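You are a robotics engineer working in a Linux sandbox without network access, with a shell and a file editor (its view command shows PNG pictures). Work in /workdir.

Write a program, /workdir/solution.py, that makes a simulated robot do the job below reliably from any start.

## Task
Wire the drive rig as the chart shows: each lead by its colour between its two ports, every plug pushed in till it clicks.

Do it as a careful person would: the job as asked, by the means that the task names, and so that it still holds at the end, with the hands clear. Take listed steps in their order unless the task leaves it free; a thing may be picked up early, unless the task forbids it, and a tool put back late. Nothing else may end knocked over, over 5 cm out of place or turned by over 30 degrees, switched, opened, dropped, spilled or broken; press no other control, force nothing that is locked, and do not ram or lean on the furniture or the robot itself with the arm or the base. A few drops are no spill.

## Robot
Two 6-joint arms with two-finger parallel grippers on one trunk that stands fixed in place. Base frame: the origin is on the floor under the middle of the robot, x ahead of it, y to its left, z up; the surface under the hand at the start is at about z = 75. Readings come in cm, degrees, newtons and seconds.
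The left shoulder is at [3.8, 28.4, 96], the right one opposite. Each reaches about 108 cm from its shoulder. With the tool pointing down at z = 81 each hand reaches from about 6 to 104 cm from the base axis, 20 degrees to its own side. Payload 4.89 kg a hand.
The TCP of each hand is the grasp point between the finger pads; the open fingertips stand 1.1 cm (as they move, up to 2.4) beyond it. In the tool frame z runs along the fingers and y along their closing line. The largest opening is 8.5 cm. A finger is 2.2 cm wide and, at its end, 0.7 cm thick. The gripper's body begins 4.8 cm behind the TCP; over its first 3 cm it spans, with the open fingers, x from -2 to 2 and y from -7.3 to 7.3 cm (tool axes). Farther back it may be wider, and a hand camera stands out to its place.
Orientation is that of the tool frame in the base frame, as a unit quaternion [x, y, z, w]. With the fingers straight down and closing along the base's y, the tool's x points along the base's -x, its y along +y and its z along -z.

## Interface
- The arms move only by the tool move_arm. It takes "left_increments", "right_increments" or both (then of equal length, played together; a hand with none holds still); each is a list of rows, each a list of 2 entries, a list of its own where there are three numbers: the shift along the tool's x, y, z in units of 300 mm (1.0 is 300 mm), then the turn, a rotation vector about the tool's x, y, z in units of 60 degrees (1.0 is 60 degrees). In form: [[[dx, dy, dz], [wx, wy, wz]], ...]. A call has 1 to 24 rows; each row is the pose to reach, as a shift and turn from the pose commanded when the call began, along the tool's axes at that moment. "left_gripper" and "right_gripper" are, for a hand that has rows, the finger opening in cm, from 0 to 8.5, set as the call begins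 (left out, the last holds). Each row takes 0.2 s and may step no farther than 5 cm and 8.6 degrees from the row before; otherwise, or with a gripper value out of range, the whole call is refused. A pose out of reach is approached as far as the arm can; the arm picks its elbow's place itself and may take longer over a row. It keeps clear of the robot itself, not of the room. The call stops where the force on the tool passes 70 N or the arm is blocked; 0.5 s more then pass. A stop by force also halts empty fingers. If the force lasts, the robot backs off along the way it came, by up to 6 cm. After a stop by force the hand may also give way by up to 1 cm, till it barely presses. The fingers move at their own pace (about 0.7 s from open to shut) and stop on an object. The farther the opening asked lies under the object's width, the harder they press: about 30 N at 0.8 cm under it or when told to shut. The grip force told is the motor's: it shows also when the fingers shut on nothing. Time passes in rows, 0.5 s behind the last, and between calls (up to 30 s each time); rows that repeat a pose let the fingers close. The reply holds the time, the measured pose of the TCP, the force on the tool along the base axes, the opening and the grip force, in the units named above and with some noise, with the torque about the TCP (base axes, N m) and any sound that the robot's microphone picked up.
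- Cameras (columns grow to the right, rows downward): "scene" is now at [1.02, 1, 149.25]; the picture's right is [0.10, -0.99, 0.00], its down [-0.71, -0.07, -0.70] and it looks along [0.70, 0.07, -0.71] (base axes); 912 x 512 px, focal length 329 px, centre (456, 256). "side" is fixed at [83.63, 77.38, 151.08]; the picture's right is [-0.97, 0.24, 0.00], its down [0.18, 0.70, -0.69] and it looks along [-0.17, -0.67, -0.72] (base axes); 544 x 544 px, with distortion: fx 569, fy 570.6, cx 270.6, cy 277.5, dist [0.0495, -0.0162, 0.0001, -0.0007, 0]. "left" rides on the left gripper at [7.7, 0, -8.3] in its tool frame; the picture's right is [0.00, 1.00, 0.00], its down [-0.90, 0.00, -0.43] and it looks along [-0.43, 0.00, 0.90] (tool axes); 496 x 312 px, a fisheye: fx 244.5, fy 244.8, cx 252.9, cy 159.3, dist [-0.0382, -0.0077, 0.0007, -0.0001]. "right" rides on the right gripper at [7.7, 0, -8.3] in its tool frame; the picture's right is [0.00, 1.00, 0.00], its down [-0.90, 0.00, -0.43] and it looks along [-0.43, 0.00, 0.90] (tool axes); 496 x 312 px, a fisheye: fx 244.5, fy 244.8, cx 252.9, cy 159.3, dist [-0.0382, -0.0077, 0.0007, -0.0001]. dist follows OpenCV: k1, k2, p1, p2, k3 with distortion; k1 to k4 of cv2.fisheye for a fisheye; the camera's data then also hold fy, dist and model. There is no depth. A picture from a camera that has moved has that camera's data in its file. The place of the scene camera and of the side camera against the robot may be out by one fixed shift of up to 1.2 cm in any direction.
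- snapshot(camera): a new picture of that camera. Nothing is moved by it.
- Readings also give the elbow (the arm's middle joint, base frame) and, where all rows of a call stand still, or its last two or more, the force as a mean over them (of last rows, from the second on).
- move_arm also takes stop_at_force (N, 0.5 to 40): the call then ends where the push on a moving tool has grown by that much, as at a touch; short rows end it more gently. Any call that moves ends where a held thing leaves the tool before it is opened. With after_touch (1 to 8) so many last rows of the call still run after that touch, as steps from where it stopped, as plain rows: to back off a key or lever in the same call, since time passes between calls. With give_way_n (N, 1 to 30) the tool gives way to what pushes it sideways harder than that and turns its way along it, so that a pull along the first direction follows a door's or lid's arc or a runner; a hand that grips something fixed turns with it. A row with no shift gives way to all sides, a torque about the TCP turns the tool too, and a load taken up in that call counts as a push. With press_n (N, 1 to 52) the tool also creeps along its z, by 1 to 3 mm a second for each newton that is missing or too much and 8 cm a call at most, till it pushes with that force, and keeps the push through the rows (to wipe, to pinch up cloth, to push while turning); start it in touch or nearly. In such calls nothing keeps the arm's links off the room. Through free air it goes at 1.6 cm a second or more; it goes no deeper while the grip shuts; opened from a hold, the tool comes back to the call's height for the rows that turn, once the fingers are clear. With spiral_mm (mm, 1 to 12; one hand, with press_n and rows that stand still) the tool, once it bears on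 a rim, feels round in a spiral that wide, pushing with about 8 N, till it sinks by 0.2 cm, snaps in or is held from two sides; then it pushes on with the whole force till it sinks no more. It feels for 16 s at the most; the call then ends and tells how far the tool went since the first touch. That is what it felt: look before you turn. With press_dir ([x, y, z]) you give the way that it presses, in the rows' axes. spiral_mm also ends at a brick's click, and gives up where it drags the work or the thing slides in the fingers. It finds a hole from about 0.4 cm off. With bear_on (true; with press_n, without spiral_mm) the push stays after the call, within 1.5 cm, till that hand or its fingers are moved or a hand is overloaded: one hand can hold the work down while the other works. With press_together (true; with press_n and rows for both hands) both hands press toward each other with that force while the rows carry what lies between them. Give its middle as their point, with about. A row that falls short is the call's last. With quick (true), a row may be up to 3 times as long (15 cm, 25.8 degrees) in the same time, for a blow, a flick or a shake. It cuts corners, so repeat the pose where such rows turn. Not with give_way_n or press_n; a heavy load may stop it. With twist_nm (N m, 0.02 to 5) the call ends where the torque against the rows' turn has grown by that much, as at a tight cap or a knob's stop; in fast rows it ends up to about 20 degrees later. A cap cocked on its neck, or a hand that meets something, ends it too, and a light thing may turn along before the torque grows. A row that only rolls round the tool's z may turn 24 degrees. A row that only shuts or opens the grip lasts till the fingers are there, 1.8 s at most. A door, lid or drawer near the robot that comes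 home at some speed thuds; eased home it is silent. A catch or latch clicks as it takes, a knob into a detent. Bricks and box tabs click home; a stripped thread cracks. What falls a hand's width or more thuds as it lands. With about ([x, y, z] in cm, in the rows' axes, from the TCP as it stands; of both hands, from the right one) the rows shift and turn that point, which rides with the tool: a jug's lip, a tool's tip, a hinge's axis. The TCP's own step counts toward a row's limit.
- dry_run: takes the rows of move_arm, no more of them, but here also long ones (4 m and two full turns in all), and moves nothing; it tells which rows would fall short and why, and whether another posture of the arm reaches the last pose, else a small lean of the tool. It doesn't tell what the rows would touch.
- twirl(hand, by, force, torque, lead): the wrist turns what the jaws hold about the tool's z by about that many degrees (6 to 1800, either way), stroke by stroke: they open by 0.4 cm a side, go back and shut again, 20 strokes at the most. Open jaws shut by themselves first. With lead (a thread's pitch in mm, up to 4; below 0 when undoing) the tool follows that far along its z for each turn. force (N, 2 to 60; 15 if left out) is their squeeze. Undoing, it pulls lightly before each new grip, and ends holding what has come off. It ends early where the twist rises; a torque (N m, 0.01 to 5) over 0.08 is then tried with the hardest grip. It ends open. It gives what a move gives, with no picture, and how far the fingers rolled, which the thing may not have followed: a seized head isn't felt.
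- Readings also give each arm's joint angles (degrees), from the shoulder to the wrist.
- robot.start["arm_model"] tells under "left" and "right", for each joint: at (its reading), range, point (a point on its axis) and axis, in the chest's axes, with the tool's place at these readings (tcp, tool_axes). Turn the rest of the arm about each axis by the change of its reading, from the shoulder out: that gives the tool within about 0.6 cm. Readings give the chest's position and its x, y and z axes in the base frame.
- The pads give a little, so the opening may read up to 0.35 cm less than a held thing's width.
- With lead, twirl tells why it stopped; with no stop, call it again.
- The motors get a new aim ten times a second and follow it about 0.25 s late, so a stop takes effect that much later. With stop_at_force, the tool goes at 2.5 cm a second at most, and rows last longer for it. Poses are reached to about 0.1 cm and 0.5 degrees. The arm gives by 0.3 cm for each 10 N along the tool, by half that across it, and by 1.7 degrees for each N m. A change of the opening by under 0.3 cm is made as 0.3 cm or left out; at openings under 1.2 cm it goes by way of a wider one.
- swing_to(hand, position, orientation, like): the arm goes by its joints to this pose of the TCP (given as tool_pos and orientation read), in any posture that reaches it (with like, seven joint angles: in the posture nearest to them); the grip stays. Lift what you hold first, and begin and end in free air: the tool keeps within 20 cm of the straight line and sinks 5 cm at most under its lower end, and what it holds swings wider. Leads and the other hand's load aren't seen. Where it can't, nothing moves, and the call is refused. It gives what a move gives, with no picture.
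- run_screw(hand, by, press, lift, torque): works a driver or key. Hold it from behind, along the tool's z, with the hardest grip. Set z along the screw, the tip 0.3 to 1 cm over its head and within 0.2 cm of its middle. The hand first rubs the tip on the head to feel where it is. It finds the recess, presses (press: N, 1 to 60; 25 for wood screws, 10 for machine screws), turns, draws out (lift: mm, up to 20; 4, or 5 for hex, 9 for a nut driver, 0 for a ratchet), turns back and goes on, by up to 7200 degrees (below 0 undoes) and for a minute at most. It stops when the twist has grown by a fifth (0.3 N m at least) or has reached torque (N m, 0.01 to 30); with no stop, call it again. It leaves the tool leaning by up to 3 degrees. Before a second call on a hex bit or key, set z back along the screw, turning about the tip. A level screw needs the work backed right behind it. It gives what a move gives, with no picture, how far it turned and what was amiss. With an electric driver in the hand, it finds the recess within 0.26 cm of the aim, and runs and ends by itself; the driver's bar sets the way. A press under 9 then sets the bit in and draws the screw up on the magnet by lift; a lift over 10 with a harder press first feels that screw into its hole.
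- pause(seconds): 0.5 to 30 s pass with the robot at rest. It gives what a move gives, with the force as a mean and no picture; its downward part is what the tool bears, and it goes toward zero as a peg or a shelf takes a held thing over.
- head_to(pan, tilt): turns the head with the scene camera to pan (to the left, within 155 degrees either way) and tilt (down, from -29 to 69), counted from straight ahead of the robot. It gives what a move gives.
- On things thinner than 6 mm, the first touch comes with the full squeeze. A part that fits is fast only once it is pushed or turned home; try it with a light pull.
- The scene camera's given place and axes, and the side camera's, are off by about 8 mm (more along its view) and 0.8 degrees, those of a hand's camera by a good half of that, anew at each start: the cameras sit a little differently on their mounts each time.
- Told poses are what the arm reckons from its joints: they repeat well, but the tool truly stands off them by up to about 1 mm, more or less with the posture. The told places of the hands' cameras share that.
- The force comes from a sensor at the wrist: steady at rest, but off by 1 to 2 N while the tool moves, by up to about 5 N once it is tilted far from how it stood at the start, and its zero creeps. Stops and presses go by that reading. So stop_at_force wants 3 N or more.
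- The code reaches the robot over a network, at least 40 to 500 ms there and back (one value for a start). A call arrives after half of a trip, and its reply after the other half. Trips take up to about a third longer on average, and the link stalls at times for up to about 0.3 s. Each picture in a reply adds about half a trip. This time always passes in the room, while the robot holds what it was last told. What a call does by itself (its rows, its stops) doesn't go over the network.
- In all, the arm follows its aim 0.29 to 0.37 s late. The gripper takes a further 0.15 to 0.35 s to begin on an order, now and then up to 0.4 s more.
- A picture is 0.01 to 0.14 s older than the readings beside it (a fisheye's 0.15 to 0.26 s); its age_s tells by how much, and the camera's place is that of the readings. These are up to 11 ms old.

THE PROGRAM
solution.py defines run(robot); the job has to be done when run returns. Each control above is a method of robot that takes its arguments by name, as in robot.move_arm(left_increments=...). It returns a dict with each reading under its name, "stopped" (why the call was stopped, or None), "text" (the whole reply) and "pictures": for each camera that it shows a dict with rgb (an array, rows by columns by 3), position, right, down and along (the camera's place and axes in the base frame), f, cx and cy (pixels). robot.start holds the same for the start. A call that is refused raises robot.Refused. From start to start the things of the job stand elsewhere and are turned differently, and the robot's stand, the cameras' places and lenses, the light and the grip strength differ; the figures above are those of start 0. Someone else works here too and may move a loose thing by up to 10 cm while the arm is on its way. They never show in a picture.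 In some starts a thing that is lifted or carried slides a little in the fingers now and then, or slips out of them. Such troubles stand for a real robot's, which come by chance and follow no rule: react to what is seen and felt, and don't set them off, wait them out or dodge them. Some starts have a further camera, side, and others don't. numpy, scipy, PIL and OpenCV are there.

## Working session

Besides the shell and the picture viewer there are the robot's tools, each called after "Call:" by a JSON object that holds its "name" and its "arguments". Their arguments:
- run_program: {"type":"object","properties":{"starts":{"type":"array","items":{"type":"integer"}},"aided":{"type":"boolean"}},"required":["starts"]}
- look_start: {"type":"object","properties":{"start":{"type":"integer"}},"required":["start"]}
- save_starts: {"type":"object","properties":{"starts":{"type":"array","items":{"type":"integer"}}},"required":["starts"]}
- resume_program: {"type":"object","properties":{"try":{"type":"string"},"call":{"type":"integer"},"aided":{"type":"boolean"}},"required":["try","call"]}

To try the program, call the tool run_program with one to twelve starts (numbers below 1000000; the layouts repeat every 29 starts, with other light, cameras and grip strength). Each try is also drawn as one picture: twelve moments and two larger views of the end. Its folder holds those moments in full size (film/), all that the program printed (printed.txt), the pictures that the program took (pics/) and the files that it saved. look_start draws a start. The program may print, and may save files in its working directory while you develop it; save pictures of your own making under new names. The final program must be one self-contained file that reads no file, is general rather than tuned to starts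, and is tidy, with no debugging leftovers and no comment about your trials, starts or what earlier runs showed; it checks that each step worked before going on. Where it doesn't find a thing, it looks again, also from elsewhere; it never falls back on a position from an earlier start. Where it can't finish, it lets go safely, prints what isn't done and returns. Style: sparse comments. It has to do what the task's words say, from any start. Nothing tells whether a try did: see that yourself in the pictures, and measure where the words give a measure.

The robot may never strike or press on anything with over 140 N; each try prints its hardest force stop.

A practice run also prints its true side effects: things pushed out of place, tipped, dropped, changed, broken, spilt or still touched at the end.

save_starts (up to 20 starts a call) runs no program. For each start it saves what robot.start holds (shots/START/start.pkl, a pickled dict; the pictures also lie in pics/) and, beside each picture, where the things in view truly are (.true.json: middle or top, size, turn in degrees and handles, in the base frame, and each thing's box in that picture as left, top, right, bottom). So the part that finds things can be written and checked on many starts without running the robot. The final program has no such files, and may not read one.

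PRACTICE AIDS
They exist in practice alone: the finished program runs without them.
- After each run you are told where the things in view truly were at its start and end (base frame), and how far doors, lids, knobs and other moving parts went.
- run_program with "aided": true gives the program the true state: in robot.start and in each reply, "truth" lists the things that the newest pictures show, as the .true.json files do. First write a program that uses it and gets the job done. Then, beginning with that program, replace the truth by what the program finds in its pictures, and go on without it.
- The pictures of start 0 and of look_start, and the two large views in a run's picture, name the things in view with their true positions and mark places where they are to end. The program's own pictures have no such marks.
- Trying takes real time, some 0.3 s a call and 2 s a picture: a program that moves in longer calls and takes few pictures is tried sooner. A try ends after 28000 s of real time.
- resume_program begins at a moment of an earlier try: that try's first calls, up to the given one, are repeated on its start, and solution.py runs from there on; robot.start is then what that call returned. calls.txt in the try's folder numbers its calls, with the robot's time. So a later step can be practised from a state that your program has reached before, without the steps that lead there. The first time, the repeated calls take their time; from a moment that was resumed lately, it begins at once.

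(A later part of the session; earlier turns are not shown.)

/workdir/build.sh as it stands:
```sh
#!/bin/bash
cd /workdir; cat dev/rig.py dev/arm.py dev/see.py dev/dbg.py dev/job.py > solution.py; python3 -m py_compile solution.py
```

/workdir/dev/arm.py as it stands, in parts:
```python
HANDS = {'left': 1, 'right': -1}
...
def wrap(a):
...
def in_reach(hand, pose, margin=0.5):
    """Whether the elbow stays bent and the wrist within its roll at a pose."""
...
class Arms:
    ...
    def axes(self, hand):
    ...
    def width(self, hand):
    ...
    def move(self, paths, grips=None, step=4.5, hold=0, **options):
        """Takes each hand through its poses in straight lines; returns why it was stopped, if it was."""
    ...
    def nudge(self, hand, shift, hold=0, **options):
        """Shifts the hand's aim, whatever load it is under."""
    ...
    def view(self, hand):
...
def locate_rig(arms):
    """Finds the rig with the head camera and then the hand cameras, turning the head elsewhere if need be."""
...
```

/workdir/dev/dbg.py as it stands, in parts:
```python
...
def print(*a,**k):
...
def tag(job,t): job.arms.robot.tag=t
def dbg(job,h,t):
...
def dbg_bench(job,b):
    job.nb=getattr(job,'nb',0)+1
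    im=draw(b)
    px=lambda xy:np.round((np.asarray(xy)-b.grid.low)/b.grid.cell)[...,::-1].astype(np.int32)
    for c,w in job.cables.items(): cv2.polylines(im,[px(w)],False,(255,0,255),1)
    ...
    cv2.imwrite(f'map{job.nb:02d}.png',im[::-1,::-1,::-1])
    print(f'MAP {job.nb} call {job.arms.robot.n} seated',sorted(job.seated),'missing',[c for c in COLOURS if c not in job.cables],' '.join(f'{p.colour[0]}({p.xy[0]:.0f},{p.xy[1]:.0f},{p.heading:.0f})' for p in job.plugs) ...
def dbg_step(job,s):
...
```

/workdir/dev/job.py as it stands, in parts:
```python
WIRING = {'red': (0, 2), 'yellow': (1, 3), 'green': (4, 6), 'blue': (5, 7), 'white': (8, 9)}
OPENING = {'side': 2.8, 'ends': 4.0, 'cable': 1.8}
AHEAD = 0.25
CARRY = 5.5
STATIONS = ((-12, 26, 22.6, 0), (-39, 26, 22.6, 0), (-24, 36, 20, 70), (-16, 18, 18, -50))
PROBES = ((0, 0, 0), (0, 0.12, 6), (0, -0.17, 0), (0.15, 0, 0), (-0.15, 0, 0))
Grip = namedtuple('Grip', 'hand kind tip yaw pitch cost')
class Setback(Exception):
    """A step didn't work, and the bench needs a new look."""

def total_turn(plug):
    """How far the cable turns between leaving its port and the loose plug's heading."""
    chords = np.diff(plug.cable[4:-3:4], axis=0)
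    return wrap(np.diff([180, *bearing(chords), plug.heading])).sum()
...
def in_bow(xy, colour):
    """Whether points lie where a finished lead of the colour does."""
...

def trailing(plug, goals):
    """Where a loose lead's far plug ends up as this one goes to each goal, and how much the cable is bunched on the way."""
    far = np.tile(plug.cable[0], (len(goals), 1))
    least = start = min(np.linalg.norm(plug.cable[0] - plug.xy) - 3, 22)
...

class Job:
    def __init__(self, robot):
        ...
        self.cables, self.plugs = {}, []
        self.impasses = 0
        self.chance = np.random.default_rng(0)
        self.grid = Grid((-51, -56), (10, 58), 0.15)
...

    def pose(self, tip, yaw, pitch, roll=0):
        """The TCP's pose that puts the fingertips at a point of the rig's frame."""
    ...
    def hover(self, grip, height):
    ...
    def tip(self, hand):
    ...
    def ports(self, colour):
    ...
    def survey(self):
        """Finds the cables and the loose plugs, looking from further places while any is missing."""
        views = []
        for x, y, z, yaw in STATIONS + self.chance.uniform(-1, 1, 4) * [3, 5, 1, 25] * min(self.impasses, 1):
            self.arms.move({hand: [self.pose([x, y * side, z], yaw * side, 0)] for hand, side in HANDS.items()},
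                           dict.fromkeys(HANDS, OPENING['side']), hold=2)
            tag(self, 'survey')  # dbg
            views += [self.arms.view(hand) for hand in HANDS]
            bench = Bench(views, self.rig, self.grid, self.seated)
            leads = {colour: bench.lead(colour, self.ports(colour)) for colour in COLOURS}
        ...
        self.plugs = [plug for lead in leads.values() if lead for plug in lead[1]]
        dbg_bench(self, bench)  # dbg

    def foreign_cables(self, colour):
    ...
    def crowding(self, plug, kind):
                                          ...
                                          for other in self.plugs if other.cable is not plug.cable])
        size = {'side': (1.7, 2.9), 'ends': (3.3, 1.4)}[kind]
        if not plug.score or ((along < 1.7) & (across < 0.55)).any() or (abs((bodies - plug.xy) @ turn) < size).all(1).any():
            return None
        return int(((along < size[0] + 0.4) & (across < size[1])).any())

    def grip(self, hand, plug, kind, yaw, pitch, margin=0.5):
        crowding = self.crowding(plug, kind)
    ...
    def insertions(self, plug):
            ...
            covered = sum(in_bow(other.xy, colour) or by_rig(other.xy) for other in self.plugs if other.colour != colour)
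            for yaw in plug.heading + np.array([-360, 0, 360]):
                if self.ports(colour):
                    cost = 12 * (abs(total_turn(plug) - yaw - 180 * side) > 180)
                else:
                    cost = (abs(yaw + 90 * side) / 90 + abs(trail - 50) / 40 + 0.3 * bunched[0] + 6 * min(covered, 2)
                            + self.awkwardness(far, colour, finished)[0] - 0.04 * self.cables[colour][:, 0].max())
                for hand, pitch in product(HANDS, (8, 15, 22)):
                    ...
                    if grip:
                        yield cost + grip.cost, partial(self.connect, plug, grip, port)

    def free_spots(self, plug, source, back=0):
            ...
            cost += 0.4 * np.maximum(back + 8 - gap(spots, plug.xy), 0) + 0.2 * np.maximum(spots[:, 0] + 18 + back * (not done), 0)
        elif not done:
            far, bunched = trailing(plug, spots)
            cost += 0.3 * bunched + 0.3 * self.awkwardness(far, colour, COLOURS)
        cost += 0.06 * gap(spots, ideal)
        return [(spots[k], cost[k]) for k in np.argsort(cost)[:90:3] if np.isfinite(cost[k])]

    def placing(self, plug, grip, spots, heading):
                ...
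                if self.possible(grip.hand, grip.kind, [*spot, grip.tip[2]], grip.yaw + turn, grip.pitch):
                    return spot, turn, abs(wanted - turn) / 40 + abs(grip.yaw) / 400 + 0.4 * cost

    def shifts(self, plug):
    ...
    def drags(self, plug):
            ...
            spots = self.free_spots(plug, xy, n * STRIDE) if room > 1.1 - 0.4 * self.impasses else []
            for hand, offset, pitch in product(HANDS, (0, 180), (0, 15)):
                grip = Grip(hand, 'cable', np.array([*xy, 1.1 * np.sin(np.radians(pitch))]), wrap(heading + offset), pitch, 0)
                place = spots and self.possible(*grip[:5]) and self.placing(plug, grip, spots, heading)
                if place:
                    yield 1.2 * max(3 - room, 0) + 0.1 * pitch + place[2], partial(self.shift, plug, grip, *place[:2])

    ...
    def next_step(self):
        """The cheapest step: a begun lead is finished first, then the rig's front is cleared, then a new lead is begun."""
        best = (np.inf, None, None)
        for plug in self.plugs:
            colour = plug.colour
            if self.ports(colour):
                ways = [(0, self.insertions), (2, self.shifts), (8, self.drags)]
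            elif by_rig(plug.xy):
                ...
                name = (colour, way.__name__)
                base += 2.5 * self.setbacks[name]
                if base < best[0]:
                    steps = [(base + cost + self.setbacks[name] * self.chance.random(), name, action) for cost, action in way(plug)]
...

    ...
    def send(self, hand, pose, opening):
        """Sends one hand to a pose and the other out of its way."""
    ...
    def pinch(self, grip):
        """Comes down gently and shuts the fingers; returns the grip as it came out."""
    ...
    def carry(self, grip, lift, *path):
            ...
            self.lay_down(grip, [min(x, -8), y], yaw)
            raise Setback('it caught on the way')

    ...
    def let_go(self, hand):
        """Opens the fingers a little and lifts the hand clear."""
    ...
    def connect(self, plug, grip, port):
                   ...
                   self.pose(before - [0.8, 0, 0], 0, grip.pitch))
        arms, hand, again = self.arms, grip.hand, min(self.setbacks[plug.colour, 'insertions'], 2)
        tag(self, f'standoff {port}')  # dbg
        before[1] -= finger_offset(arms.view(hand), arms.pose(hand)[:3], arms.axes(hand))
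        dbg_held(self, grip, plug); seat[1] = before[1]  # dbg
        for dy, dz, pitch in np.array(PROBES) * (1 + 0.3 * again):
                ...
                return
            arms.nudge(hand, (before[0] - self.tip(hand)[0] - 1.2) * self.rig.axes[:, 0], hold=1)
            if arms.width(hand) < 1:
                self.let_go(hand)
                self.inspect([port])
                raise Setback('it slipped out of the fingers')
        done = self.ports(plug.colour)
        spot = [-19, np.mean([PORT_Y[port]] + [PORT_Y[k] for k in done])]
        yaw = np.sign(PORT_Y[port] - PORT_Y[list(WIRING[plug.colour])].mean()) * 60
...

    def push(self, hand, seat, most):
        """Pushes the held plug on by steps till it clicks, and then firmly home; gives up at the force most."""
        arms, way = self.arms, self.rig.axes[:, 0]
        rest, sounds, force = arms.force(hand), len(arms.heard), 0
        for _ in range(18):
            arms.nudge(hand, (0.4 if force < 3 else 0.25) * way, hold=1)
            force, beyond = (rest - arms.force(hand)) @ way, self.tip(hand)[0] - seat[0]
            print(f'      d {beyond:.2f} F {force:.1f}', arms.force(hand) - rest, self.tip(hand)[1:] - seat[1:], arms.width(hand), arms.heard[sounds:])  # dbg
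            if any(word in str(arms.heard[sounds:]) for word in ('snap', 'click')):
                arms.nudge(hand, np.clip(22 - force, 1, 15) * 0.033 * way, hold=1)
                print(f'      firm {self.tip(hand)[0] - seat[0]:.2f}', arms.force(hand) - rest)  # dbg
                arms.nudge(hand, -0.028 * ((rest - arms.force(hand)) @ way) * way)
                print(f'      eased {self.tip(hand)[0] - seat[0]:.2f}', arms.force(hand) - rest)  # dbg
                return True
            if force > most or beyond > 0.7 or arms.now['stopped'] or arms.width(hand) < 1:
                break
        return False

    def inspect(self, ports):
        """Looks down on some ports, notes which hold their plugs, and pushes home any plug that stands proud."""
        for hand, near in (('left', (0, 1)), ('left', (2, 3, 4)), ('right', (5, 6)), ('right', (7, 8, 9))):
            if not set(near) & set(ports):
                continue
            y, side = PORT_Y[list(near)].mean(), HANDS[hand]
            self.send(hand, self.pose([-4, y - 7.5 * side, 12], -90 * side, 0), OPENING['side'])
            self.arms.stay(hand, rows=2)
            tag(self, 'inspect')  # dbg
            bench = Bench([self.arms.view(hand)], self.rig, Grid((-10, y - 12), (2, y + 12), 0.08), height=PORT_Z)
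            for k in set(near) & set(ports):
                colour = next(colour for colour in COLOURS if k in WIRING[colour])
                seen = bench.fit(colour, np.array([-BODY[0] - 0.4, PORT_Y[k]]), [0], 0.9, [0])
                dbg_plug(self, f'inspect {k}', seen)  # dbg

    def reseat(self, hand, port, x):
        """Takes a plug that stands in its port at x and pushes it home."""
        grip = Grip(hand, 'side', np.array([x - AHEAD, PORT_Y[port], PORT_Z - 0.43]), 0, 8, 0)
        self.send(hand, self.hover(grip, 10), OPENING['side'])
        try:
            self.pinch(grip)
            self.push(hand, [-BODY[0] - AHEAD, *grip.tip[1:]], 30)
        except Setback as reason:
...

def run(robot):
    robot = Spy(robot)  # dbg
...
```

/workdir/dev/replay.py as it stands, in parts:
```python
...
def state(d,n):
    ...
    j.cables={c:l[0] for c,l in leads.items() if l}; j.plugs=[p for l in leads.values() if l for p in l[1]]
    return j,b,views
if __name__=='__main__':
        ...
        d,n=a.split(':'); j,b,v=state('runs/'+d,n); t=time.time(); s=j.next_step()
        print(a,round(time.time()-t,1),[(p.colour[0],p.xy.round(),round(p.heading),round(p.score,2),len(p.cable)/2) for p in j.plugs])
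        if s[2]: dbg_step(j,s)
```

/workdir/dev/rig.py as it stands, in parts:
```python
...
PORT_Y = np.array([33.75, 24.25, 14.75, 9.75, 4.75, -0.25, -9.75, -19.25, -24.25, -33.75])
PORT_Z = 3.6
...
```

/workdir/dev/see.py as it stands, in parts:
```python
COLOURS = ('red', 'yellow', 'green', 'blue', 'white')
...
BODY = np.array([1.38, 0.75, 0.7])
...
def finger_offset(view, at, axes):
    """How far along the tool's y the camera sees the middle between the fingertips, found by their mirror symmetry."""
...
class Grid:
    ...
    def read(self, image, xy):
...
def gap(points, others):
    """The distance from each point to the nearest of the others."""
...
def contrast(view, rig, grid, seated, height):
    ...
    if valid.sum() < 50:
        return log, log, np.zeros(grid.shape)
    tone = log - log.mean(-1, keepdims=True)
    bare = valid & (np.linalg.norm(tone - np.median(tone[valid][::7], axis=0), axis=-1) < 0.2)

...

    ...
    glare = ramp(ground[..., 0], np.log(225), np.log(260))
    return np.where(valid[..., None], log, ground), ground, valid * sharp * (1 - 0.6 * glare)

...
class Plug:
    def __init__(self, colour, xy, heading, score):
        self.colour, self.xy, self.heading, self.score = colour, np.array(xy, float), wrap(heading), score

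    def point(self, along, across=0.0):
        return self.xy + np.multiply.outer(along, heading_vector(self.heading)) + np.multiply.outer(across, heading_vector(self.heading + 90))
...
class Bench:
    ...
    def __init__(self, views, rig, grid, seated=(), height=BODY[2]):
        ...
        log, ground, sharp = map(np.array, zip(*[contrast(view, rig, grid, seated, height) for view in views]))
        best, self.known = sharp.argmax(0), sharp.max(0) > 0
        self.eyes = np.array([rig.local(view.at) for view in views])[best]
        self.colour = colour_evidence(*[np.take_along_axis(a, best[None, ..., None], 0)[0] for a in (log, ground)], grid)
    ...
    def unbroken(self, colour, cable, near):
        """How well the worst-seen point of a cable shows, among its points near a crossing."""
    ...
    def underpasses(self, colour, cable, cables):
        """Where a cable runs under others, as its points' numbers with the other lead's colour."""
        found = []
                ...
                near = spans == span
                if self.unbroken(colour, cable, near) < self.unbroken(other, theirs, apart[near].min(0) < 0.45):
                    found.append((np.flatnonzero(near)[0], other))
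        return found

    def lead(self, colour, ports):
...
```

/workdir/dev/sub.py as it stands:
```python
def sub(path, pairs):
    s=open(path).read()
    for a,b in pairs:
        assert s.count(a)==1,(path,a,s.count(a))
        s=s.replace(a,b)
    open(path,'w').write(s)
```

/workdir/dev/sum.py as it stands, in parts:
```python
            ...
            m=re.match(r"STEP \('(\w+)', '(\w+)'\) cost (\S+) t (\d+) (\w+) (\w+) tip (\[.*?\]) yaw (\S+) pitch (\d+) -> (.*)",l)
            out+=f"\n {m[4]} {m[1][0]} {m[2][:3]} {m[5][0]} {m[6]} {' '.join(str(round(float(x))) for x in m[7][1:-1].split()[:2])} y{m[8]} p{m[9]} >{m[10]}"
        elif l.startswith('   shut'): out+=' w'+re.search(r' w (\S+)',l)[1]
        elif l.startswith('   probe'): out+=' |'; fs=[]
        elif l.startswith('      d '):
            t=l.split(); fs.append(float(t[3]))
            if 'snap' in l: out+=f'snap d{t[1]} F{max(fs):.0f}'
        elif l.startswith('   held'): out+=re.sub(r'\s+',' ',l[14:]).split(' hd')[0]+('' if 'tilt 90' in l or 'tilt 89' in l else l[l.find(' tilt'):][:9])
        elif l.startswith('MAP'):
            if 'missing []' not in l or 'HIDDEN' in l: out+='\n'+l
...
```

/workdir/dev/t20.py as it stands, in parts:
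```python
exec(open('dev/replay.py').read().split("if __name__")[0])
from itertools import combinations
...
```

View /workdir/v/a.png

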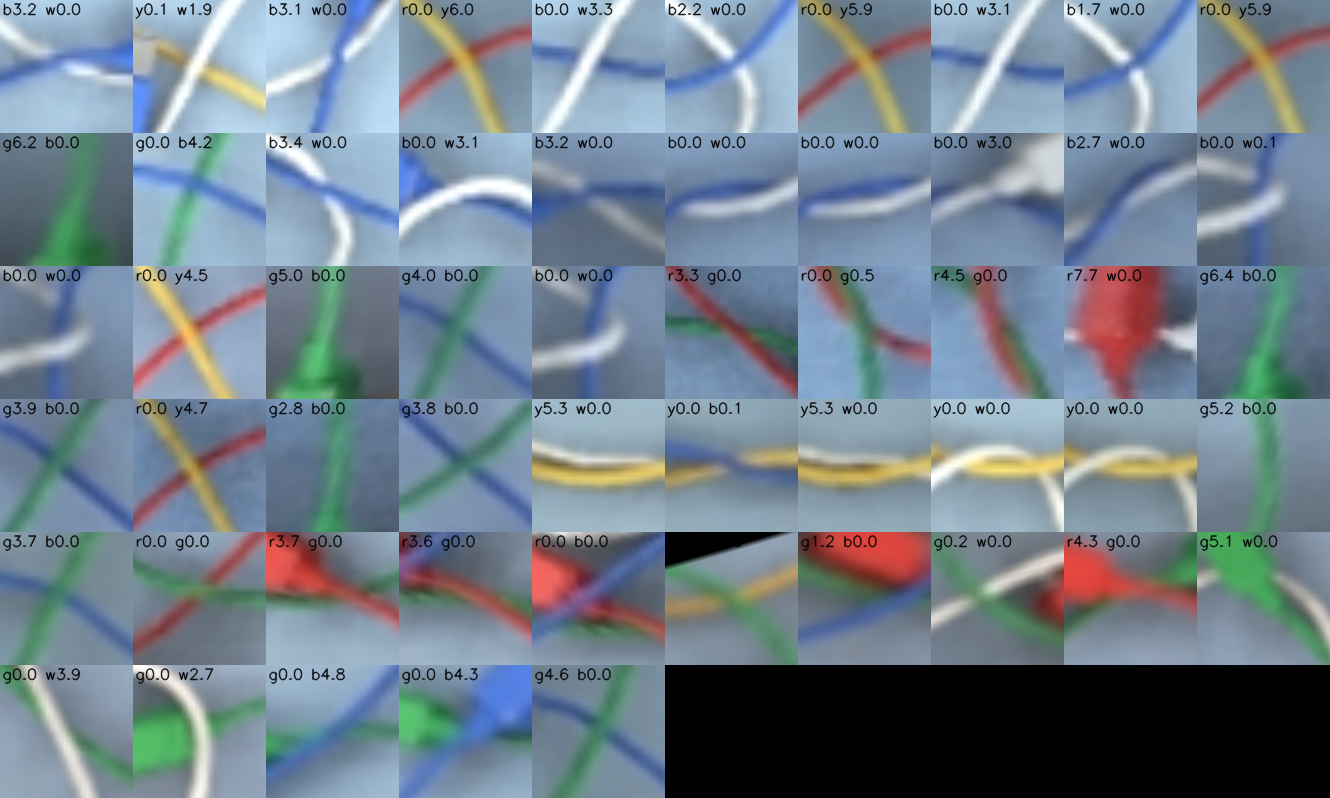

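```bash
cd /workdir && grep -h eased runs/009_*/dbg.txt | sed 's/.*\[ *//' | awk '{print $1}' | sort -n | awk '{a[NR]=$1} END{print a[1],a[int(NR*.1)],a[int(NR/2)],a[int(NR*.9)],a[NR]}'; grep -h firm runs/009_*/dbg.txt | sed 's/.*\[ *//' | awk '{print $1}' | sort -n | awk '{a[NR]=$1} END{print a[1],a[int(NR*.1)],a[int(NR/2)],a[int(NR*.9)],a[NR]}'
python3 - <<'E'
exec(open('dev/sub.py').read())
sub('dev/see.py',[
('''        return log, log, np.zeros(grid.shape)
''','''        return log, log, 1e-3 * sharp
'''),
('''valid * sharp * (1 - 0.6 * glare)''','''sharp * np.where(valid, 1 - 0.6 * glare, 1e-3)'''),
('''sharp.max(0) > 0
''','''sharp.max(0) > 0.1
'''),
('''        """Where a cable runs under others, as its points' numbers with the other lead's colour."""''',
 '''        """Where a cable runs under others, as the number of its point and the other cable, in order."""'''),
('''near) < self.unbroken(other, theirs, apart[near].min(0) < 0.45):
                    found.append((np.flatnonzero(near)[0], other))
        return found
''','''near) <= self.unbroken(other, theirs, apart[near].min(0) < 0.45):
                    found.append((np.flatnonzero(near)[0], theirs))
        return sorted(found, key=lambda crossing: crossing[0])
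'''),
('''        self.colour, self.xy, self.heading, self.score = colour, np.array(xy, float), wrap(heading), score
''','''        self.colour, self.xy, self.heading, self.score = colour, np.array(xy, float), wrap(heading), score
        self.cable, self.underpasses = None, []
'''),
])
sub('dev/job.py',[
('''STATIONS = ((-12, 26, 22.6, 0), (-39, 26, 22.6, 0), (-24, 36, 20, 70), (-16, 18, 18, -50))
''','''# Places to look from, as x, y and yaw of the left and the right hand.
STATIONS = (((-12, 7, 0), (-12, -41, 0)), ((-12, 32, 0), (-12, -17, 0)), ((-39, 26, 0), (-39, -26, 0)),
            ((-24, 36, 70), (-24, -36, -70)), ((-16, 18, -50), (-16, -18, 50)))
'''),
('''    """A step didn't work, and the bench needs a new look."""
''','''    """A step didn't work, and the bench needs a new look."""

class Snag(Setback):
    """A carried lead caught on something."""
'''),
('''def trailing(plug, goals):''','''def hooks(plug, *path):
    """Whether a path takes a plug over a cable that its own runs under."""
    line = np.vstack([np.linspace(a, b, 60) for a, b in zip((plug.xy, *path), path)])
    return any(gap(line, theirs).min() < 0.8 for _, theirs in plug.underpasses)

def trailing(plug, goals):'''),
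('''        self.impasses = 0
        self.chance''','''        self.offset = dict.fromkeys(HANDS, 0.0)
        self.impasses = 0
        self.chance'''),
('''        for x, y, z, yaw in STATIONS + self.chance.uniform(-1, 1, 4) * [3, 5, 1, 25] * min(self.impasses, 1):
            self.arms.move({hand: [self.pose([x, y * side, z], yaw * side, 0)] for hand, side in HANDS.items()},
                           dict.fromkeys(HANDS, OPENING['side']), hold=2)
            tag(self, 'survey')  # dbg
            views += [self.arms.view(hand) for hand in HANDS]
''','''        for n, station in enumerate(STATIONS + self.chance.uniform(-1, 1, 3) * [3, 5, 25] * min(self.impasses, 1)):
            self.arms.move({hand: [self.pose([x, y, 22], yaw, 0)] for hand, (x, y, yaw) in zip(HANDS, station)},
                           dict.fromkeys(HANDS, OPENING['side']), hold=2)
            tag(self, 'survey')  # dbg
            views += [self.arms.view(hand) for hand in HANDS]
            if n == 0:
                continue
'''),
('''        dbg_bench(self, bench)  # dbg
''','''        for plug in self.plugs:
            plug.underpasses = bench.underpasses(plug.colour, plug.cable, self.cables)
        dbg_bench(self, bench)  # dbg
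'''),
('''        size = {'side': (1.7, 2.9), 'ends': (3.3, 1.4)}[kind]
        if not plug.score or ((along < 1.7) & (across < 0.55)).any() or (abs((bodies - plug.xy) @ turn) < size).all(1).any():
            return None
''','''        size = {'side': (1.7, 2.9), 'ends': (3.3, 1.4)}[kind]
        bows = [cable for other, cable in self.cables.items() if other != plug.colour and self.ports(other)]
        covered = ((along < 1.7) & (across < 0.55)).any() or any(gap(plug.point(np.arange(-2, 3)), bow).min() < 0.9 for bow in bows)
        if covered or not plug.score or (abs((bodies - plug.xy) @ turn) < size).all(1).any():
            return None
'''),
('''            for yaw in plug.heading + np.array([-360, 0, 360]):
''','''            crossed = sum(in_bow(cable, colour).any() for other, cable in self.cables.items() if other != colour and other not in finished)
            hooked = hooks(plug, [-8, PORT_Y[port]], [-3, PORT_Y[port]])
            for yaw in plug.heading + np.array([-360, 0, 360]):
'''),
('''0.3 * bunched[0] + 6 * min(covered, 2)
''','''0.3 * bunched[0] + 6 * min(covered, 2) + crossed
'''),
('''yield cost + grip.cost, partial(self.connect''','''yield cost + 12 * hooked + grip.cost, partial(self.connect'''),
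('''        elif not done:
            far, bunched''','''            for n, _ in plug.underpasses[-1:]:
                cost += 0.4 * np.maximum(back + 4 - gap(spots, plug.cable[n]), 0)
        elif not done:
            far, bunched'''),
('''        return [(spots[k], cost[k]) for k in np.argsort(cost)[:90:3] if np.isfinite(cost[k])]
''','''        best = [(spots[k], cost[k] + 25 * (not back and hooks(plug, spots[k]))) for k in np.argsort(cost)[:90:3] if np.isfinite(cost[k])]
        return sorted(best, key=lambda spot: spot[1])
'''),
('''                    return spot, turn, abs(wanted - turn) / 40 + abs(grip.yaw) / 400 + 0.4 * cost
''','''                    idle = np.linalg.norm(spot - grip.tip[:2]) < 5 and abs(turn) < 40
                    return spot, turn, abs(wanted - turn) / 40 + abs(grip.yaw) / 400 + 0.4 * cost + 4 * idle
'''),
('''            for hand, offset, pitch in product(HANDS, (0, 180), (0, 15)):
''','''            beyond = any(k < len(plug.cable) - n for k, _ in plug.underpasses[-1:])
            for hand, offset, pitch in product(HANDS, (0, 180), (0, 15)):
'''),
('''yield 1.2 * max(3 - room, 0) + 0.1 * pitch + place[2]''','''yield 1.2 * max(3 - room, 0) + 0.1 * pitch + 4 * beyond + place[2]'''),
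('''raise Setback('it caught on the way')''','''raise Snag('it caught on the way')'''),
('''        arms, hand, again = self.arms, grip.hand, min(self.setbacks[plug.colour, 'insertions'], 2)
''','''        arms, hand, again = self.arms, grip.hand, min(self.setbacks[port], 2)
'''),
('''        before[1] -= finger_offset(arms.view(hand), arms.pose(hand)[:3], arms.axes(hand))
''','''        self.offset[hand] = finger_offset(arms.view(hand), arms.pose(hand)[:3], arms.axes(hand))
        before[1] -= self.offset[hand]
'''),
('''            arms.nudge(hand, (before[0] - self.tip(hand)[0] - 1.2) * self.rig.axes[:, 0], hold=1)
            if arms.width(hand) < 1:
                self.let_go(hand)
                self.inspect([port])
                raise Setback('it slipped out of the fingers')
        done = self.ports(plug.colour)
''','''            arms.nudge(hand, (before[0] - self.tip(hand)[0] - 0.5) * self.rig.axes[:, 0], hold=1)
            if arms.width(hand) < 1.2:
                self.let_go(hand)
                self.check(port)
                raise Setback('it slipped out of the fingers')
        self.setbacks[port] += 1
        done = self.ports(plug.colour)
'''),
])
s=open('dev/job.py').read()
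i=s.index('    def push(self'); k=s.index('def run(robot)')
s=s[:i]+'''    def push(self, hand, seat, most):
        """Pushes the held plug on by steps till it clicks, and then firmly home; gives up at the force most."""
        arms, way = self.arms, self.rig.axes[:, 0]
        rest, sounds, force, clicked = arms.force(hand), len(arms.heard), 0, False
        for _ in range(18):
            arms.nudge(hand, (0.4 if force < 3 else 0.25) * way, hold=1)
            force, beyond = (rest - arms.force(hand)) @ way, self.tip(hand)[0] - seat[0]
            print(f'      d {beyond:.2f} F {force:.1f}', arms.force(hand) - rest, self.tip(hand)[1:] - seat[1:], arms.width(hand), arms.heard[sounds:])  # dbg
            clicked = any(word in str(arms.heard[sounds:]) for word in ('snap', 'click'))
            if clicked or force > most or beyond > 0.7 or arms.now['stopped'] or arms.width(hand) < 1.2:
                break
        if clicked:
            arms.nudge(hand, np.clip(22 - force, 1, 15) * 0.033 * way, hold=1)
            print(f'      firm {self.tip(hand)[0] - seat[0]:.2f}', arms.force(hand) - rest)  # dbg
        arms.nudge(hand, -0.025 * max((rest - arms.force(hand)) @ way, 0) * way)
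        print(f'      eased {self.tip(hand)[0] - seat[0]:.2f}', arms.force(hand) - rest)  # dbg
        return clicked

    def check(self, port):
        """Feels for a plug in a port and presses it home, in case a pull on its cable has loosened it."""
        hands = sorted(HANDS, key=lambda hand: -HANDS[hand] * self.rig.port(port)[1])
        grips = [Grip(hand, 'side', np.array([-2.3, PORT_Y[port] - self.offset[hand], PORT_Z - 0.43]), 0, pitch, 0)
                 for hand, pitch in product(hands, (8, 15, 22))]
        grip = next((grip for grip in grips if in_reach(grip.hand, self.hover(grip, CARRY))), grips[2])
        print(f'CHECK {port}')  # dbg
        self.send(grip.hand, self.hover(grip, 10), OPENING['side'])
        try:
            self.pinch(grip)
            if self.push(grip.hand, [-BODY[0] - AHEAD, *grip.tip[1:]], 20 if port in self.seated else 34):
                self.seated.add(port)
        except Setback as reason:
            print(f'CHECK failed {port} {reason}')  # dbg
            if self.arms.width(grip.hand) < 1.25:
                self.seated.discard(port)
        self.let_go(grip.hand)

    def attempt(self, name, action):
        """Does a step, and makes whatever failed dearer for the next plan."""
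        colour, way = name
        try:
            action()
            self.impasses = 0
            if way != 'insertions':
                self.setbacks[colour, 'insertions'] /= 2
                self.setbacks[name] += 0.3
        except Setback as reason:
            print(f'{colour} lead: {reason}')
            self.setbacks[name] += 0.7
            if isinstance(reason, Snag) and way != 'drags':
                self.setbacks.update({(colour, 'insertions'): 3, (colour, 'shifts'): 3})
        self.let_go(action.args[1].hand)

    def work(self):
        self.rig = locate_rig(self.arms)
        for _ in range(50 if self.rig else 0):
            if len(self.seated) == len(PORT_Y):
                for port in range(len(PORT_Y)):
                    self.check(port)
                if len(self.seated) == len(PORT_Y):
                    return
            self.survey()
            cost, name, action = self.next_step()
            if action:
                dbg_step(self, (cost, name, action))  # dbg
                self.attempt(name, action)
            elif self.impasses < 4:
                self.impasses += 1
                if self.impasses == 1:
                    for port in [k for colour in COLOURS for k in WIRING[colour] if len(self.ports(colour)) < 2]:
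                        self.check(port)
            else:
                return

'''+s[k:]
open('dev/job.py','w').write(s)
sub('dev/replay.py',[("    return j,b,views","    for p in j.plugs: p.underpasses=b.underpasses(p.colour,p.cable,j.cables)\n    return j,b,views"),
("[(p.colour[0],p.xy.round(),round(p.heading),round(p.score,2),len(p.cable)/2) for p in j.plugs]","' '.join(f'{p.colour[0]}({p.xy[0]:.0f},{p.xy[1]:.0f},{p.heading:.0f}|{p.score:.2f}|{len(p.cable)/2}|{[int(k)//2 for k,_ in p.underpasses]})' for p in j.plugs)")])
sub('dev/dbg.py',[("{p.heading:.0f})' for p in job.plugs)","{p.heading:.0f})'+'u'*len(p.underpasses) for p in job.plugs)")])
sub('dev/sum.py',[("        elif l.startswith('MAP'):","        elif l.startswith('CHECK'): out+=(' ' if l!='CHECK 0' else '\\n')+'C'+l[6:]\n        elif l.startswith('MAP'):")])
E
./build.sh && python3 dev/replay.py 009_start29:{6,12,13} 009_start35:{9,10} 009_start38:{6,7,8,9}
```

```text
-4.8 -3.8 -2.2 -0.6 0.2
-25.6 -24.5 -22.5 -19.6 -18.1
009_start29:6 0.1 y(-19,-3,72|0.82|34.0|[20]) y(-29,-35,-106|0.82|34.0|[12]) g(-16,42,72|0.85|34.0|[]) g(-26,11,-108|0.85|34.0|[]) b(-21,-18,166|0.81|33.5|[]) b(-20,-43,-117|0.86|33.5|[]) w(-27,-12,135|0.84|34.0|[20]) w(-21,-36,-138|0.87|34.0|[12])
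STEP ('yellow', 'insertions') cost 9.4 t 0 left side tip [-19.13  -3.66   0.27] yaw 72 pitch 8 -> 1
009_start29:12 0.0 b(-19,-18,149|0.85|34.0|[16]) b(-20,-43,-134|0.86|34.0|[17])
STEP ('blue', 'insertions') cost 12.0 t 0 right side tip [-18.62 -18.25   0.27] yaw 149 pitch 8 -> 5
009_start29:13 0.0 b(-14,-28,-108|0.77|34.0|[0, 30])
STEP ('blue', 'drags') cost 8.8 t 0 left cable tip [ -9.6  -17.07   0.  ] yaw 80 pitch 0 -> [-17.   4.] -43.0
009_start35:9 0.1 r(-9,6,-80|0.77|32.5|[]) y(-30,-0,84|0.77|34.0|[]) y(-31,-33,-92|0.79|34.0|[]) w(-19,4,88|0.79|33.0|[]) w(-19,-28,-80|0.87|33.0|[])
STEP ('red', 'drags') cost 8.4 t 0 left cable tip [-10.06  11.42   0.  ] yaw -90 pitch 0 -> [-19.  22.] -27.0
009_start35:10 0.0 r(-9,6,-80|0.78|33.0|[]) y(-30,-0,84|0.79|34.0|[]) y(-31,-33,-92|0.79|34.0|[]) w(-19,4,86|0.80|33.0|[]) w(-19,-28,-78|0.87|33.0|[])
STEP ('red', 'insertions') cost 1.3 t 0 left side tip [-8.82  6.64  0.6 ] yaw -80 pitch 8 -> 2
009_start38:6 0.2 r(-18,42,81|0.78|34.0|[]) r(-23,10,-88|0.82|34.0|[]) y(-31,-28,-102|0.80|33.0|[]) y(-24,4,75|0.81|33.0|[]) g(-19,-6,-100|0.83|33.0|[]) g(-13,26,78|0.86|33.0|[]) b(-9,2,57|0.81|33.0|[3]) b(-13,-28,-61|0.83|33.0|[25]) w(-9,-42,-73|0.87|34.0|[10]) w(-20,-12,112|0.88|34.0|[19])
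STEP ('green', 'shifts') cost 10.4 t 0 left side tip [-12.65  25.89   0.27] yaw 78 pitch 8 -> [-29.  14.] 40.0
009_start38:7 0.2 r(-18,42,81|0.77|34.0|[]) r(-23,10,-88|0.80|34.0|[]) y(-31,-28,-101|0.79|33.5|[]) y(-24,4,74|0.81|33.5|[]) g(-19,-6,-100|0.83|33.5|[]) g(-13,26,79|0.86|33.5|[]) b(-9,2,58|0.80|32.0|[10]) w(-17,-12,139|0.81|34.5|[27]) w(-9,-42,-72|0.86|34.5|[2])
STEP ('blue', 'insertions') cost 0.2 t 0 right side tip [-9.58  1.85  0.27] yaw 58 pitch 8 -> 5
009_start38:8 0.1 r(-18,42,86|0.79|34.0|[]) r(-23,10,-88|0.80|34.0|[]) y(-31,-28,-103|0.79|33.5|[]) y(-24,4,75|0.81|33.5|[]) g(-19,-6,-100|0.83|33.5|[]) g(-13,26,79|0.86|33.5|[]) w(-14,-9,116|0.79|34.5|[28]) w(-9,-42,-89|0.84|34.5|[5])
STEP ('green', 'shifts') cost 10.5 t 0 left side tip [-12.65  25.88   0.27] yaw 79 pitch 8 -> [-29.  14.] 39.0
009_start38:9 0.1 r(-18,42,86|0.78|34.0|[]) r(-23,10,-88|0.80|34.0|[]) y(-31,-28,-103|0.79|33.5|[]) y(-24,4,74|0.80|33.5|[]) g(-19,-6,-100|0.83|33.5|[]) g(-13,26,79|0.85|33.5|[]) w(-8,-40,-98|0.85|29.5|[])
STEP ('white', 'insertions') cost 0.0 t 0 right side tip [ -8.3  -39.41   0.27] yaw -98 pitch 8 -> 9
```

```bash
cd /workdir && python3 - <<'E'
exec(open('dev/sub.py').read())
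sub('dev/job.py',[
('''        self.impasses = 0
        self.chance''','''        self.impasses = self.detours = 0
        self.chance'''),
('''                base += 2.5 * self.setbacks[name]
''','''                base += 2.5 * self.setbacks[name] + 2 * max(self.detours - 5, 0) * (way != self.insertions)
'''),
('''            self.impasses = 0
            if way != 'insertions':
                self.setbacks[colour, 'insertions'] /= 2
''','''            self.impasses = 0
            self.detours = 0 if way == 'insertions' else self.detours + 1
            if self.detours:
                self.setbacks[colour, 'insertions'] /= 2
'''),
('range(50 if self.rig else 0)','range(70 if self.rig else 0)'),
])
s=open('dev/sum.py').read()
s=s.replace("""        elif l.startswith('   shut'): out+=' w'+re.search(r' w (\\S+)',l)[1]""","""        elif l.startswith('   shut'):
            w=float(re.search(r' w (\\S+)',l)[1])
            if not 1.46<w<1.54: out+=f' w{w}'""")
s=s.replace("""        elif l.startswith('   held'): out+=""","""        elif l.startswith('   held') and '[' in l and (max(abs(float(x)) for x in l[l.index('[')+1:l.index(']')].split())>0.3 or abs(float(l.split('tilt ')[1].split()[0])-90)>2): out+=""")
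s=s.replace("""if 'snap' in l: out+=f'snap d{t[1]} F{max(fs):.0f}'""","""if 'snap' in l: out+=f'F{max(fs):.0f}'""")
s=s.replace("""out+=f"\\n {m[4]}""","""out+=f"; {m[4]}""").replace(""" y{m[8]} p{m[9]} >{m[10]}\"""",""" >{re.sub(r'[ .]+',' ',m[10])}\"""")
open('dev/sum.py','w').write(s)
E
./build.sh; python3 dev/sum.py '009_start38'
```

```text
== runs/009_start38
; 27 w shi r ends -2 -14 >[-21 -12 ] 33 0 w2.8; 61 g shi l ends -6 9 >[-19 -6 ] -19 0 w2.8; 96 r shi l ends -2 28 >[-23 44 ] 25 0 w2.8; 132 r shi l side -6 16 >[-23 10 ] -20 0; 168 b shi l ends -4 1 >[-29 14 ] 37 0 w2.84
blue lead: it slipped out of the fingers; 192 b ins r side -13 -27 >7 |F14; 233 b ins r side -10 2 >5 |F12; 272 w ins r side -14 -10 >8 |F15; 318 w ins r side -8 -39 >9 |F16; 360 g ins l side -13 26 >4 |F13; 403 g ins r side -19 -12 >6 |F22; 444 r ins l side -18 42 >0 |F16; 484 r ins l side -22 12 >2 [-0.32 0.02 0.03] tilt 92  |F17; 527 y ins l side -24 4 >1 |F9; 567 y ins l side -23 3 >3 |F18
END seated [0, 1, 2, 3, 4, 5, 6, 7, 8, 9] t 625.6  r2:-1.37 r0:-1.34 y3:-1.37 y1:-1.35 g6:-1.40 g4:-1.38 b7:-1.42 b5:-1.39 w9:-1.44 w8:-1.36
All five leads are plugged in.
```

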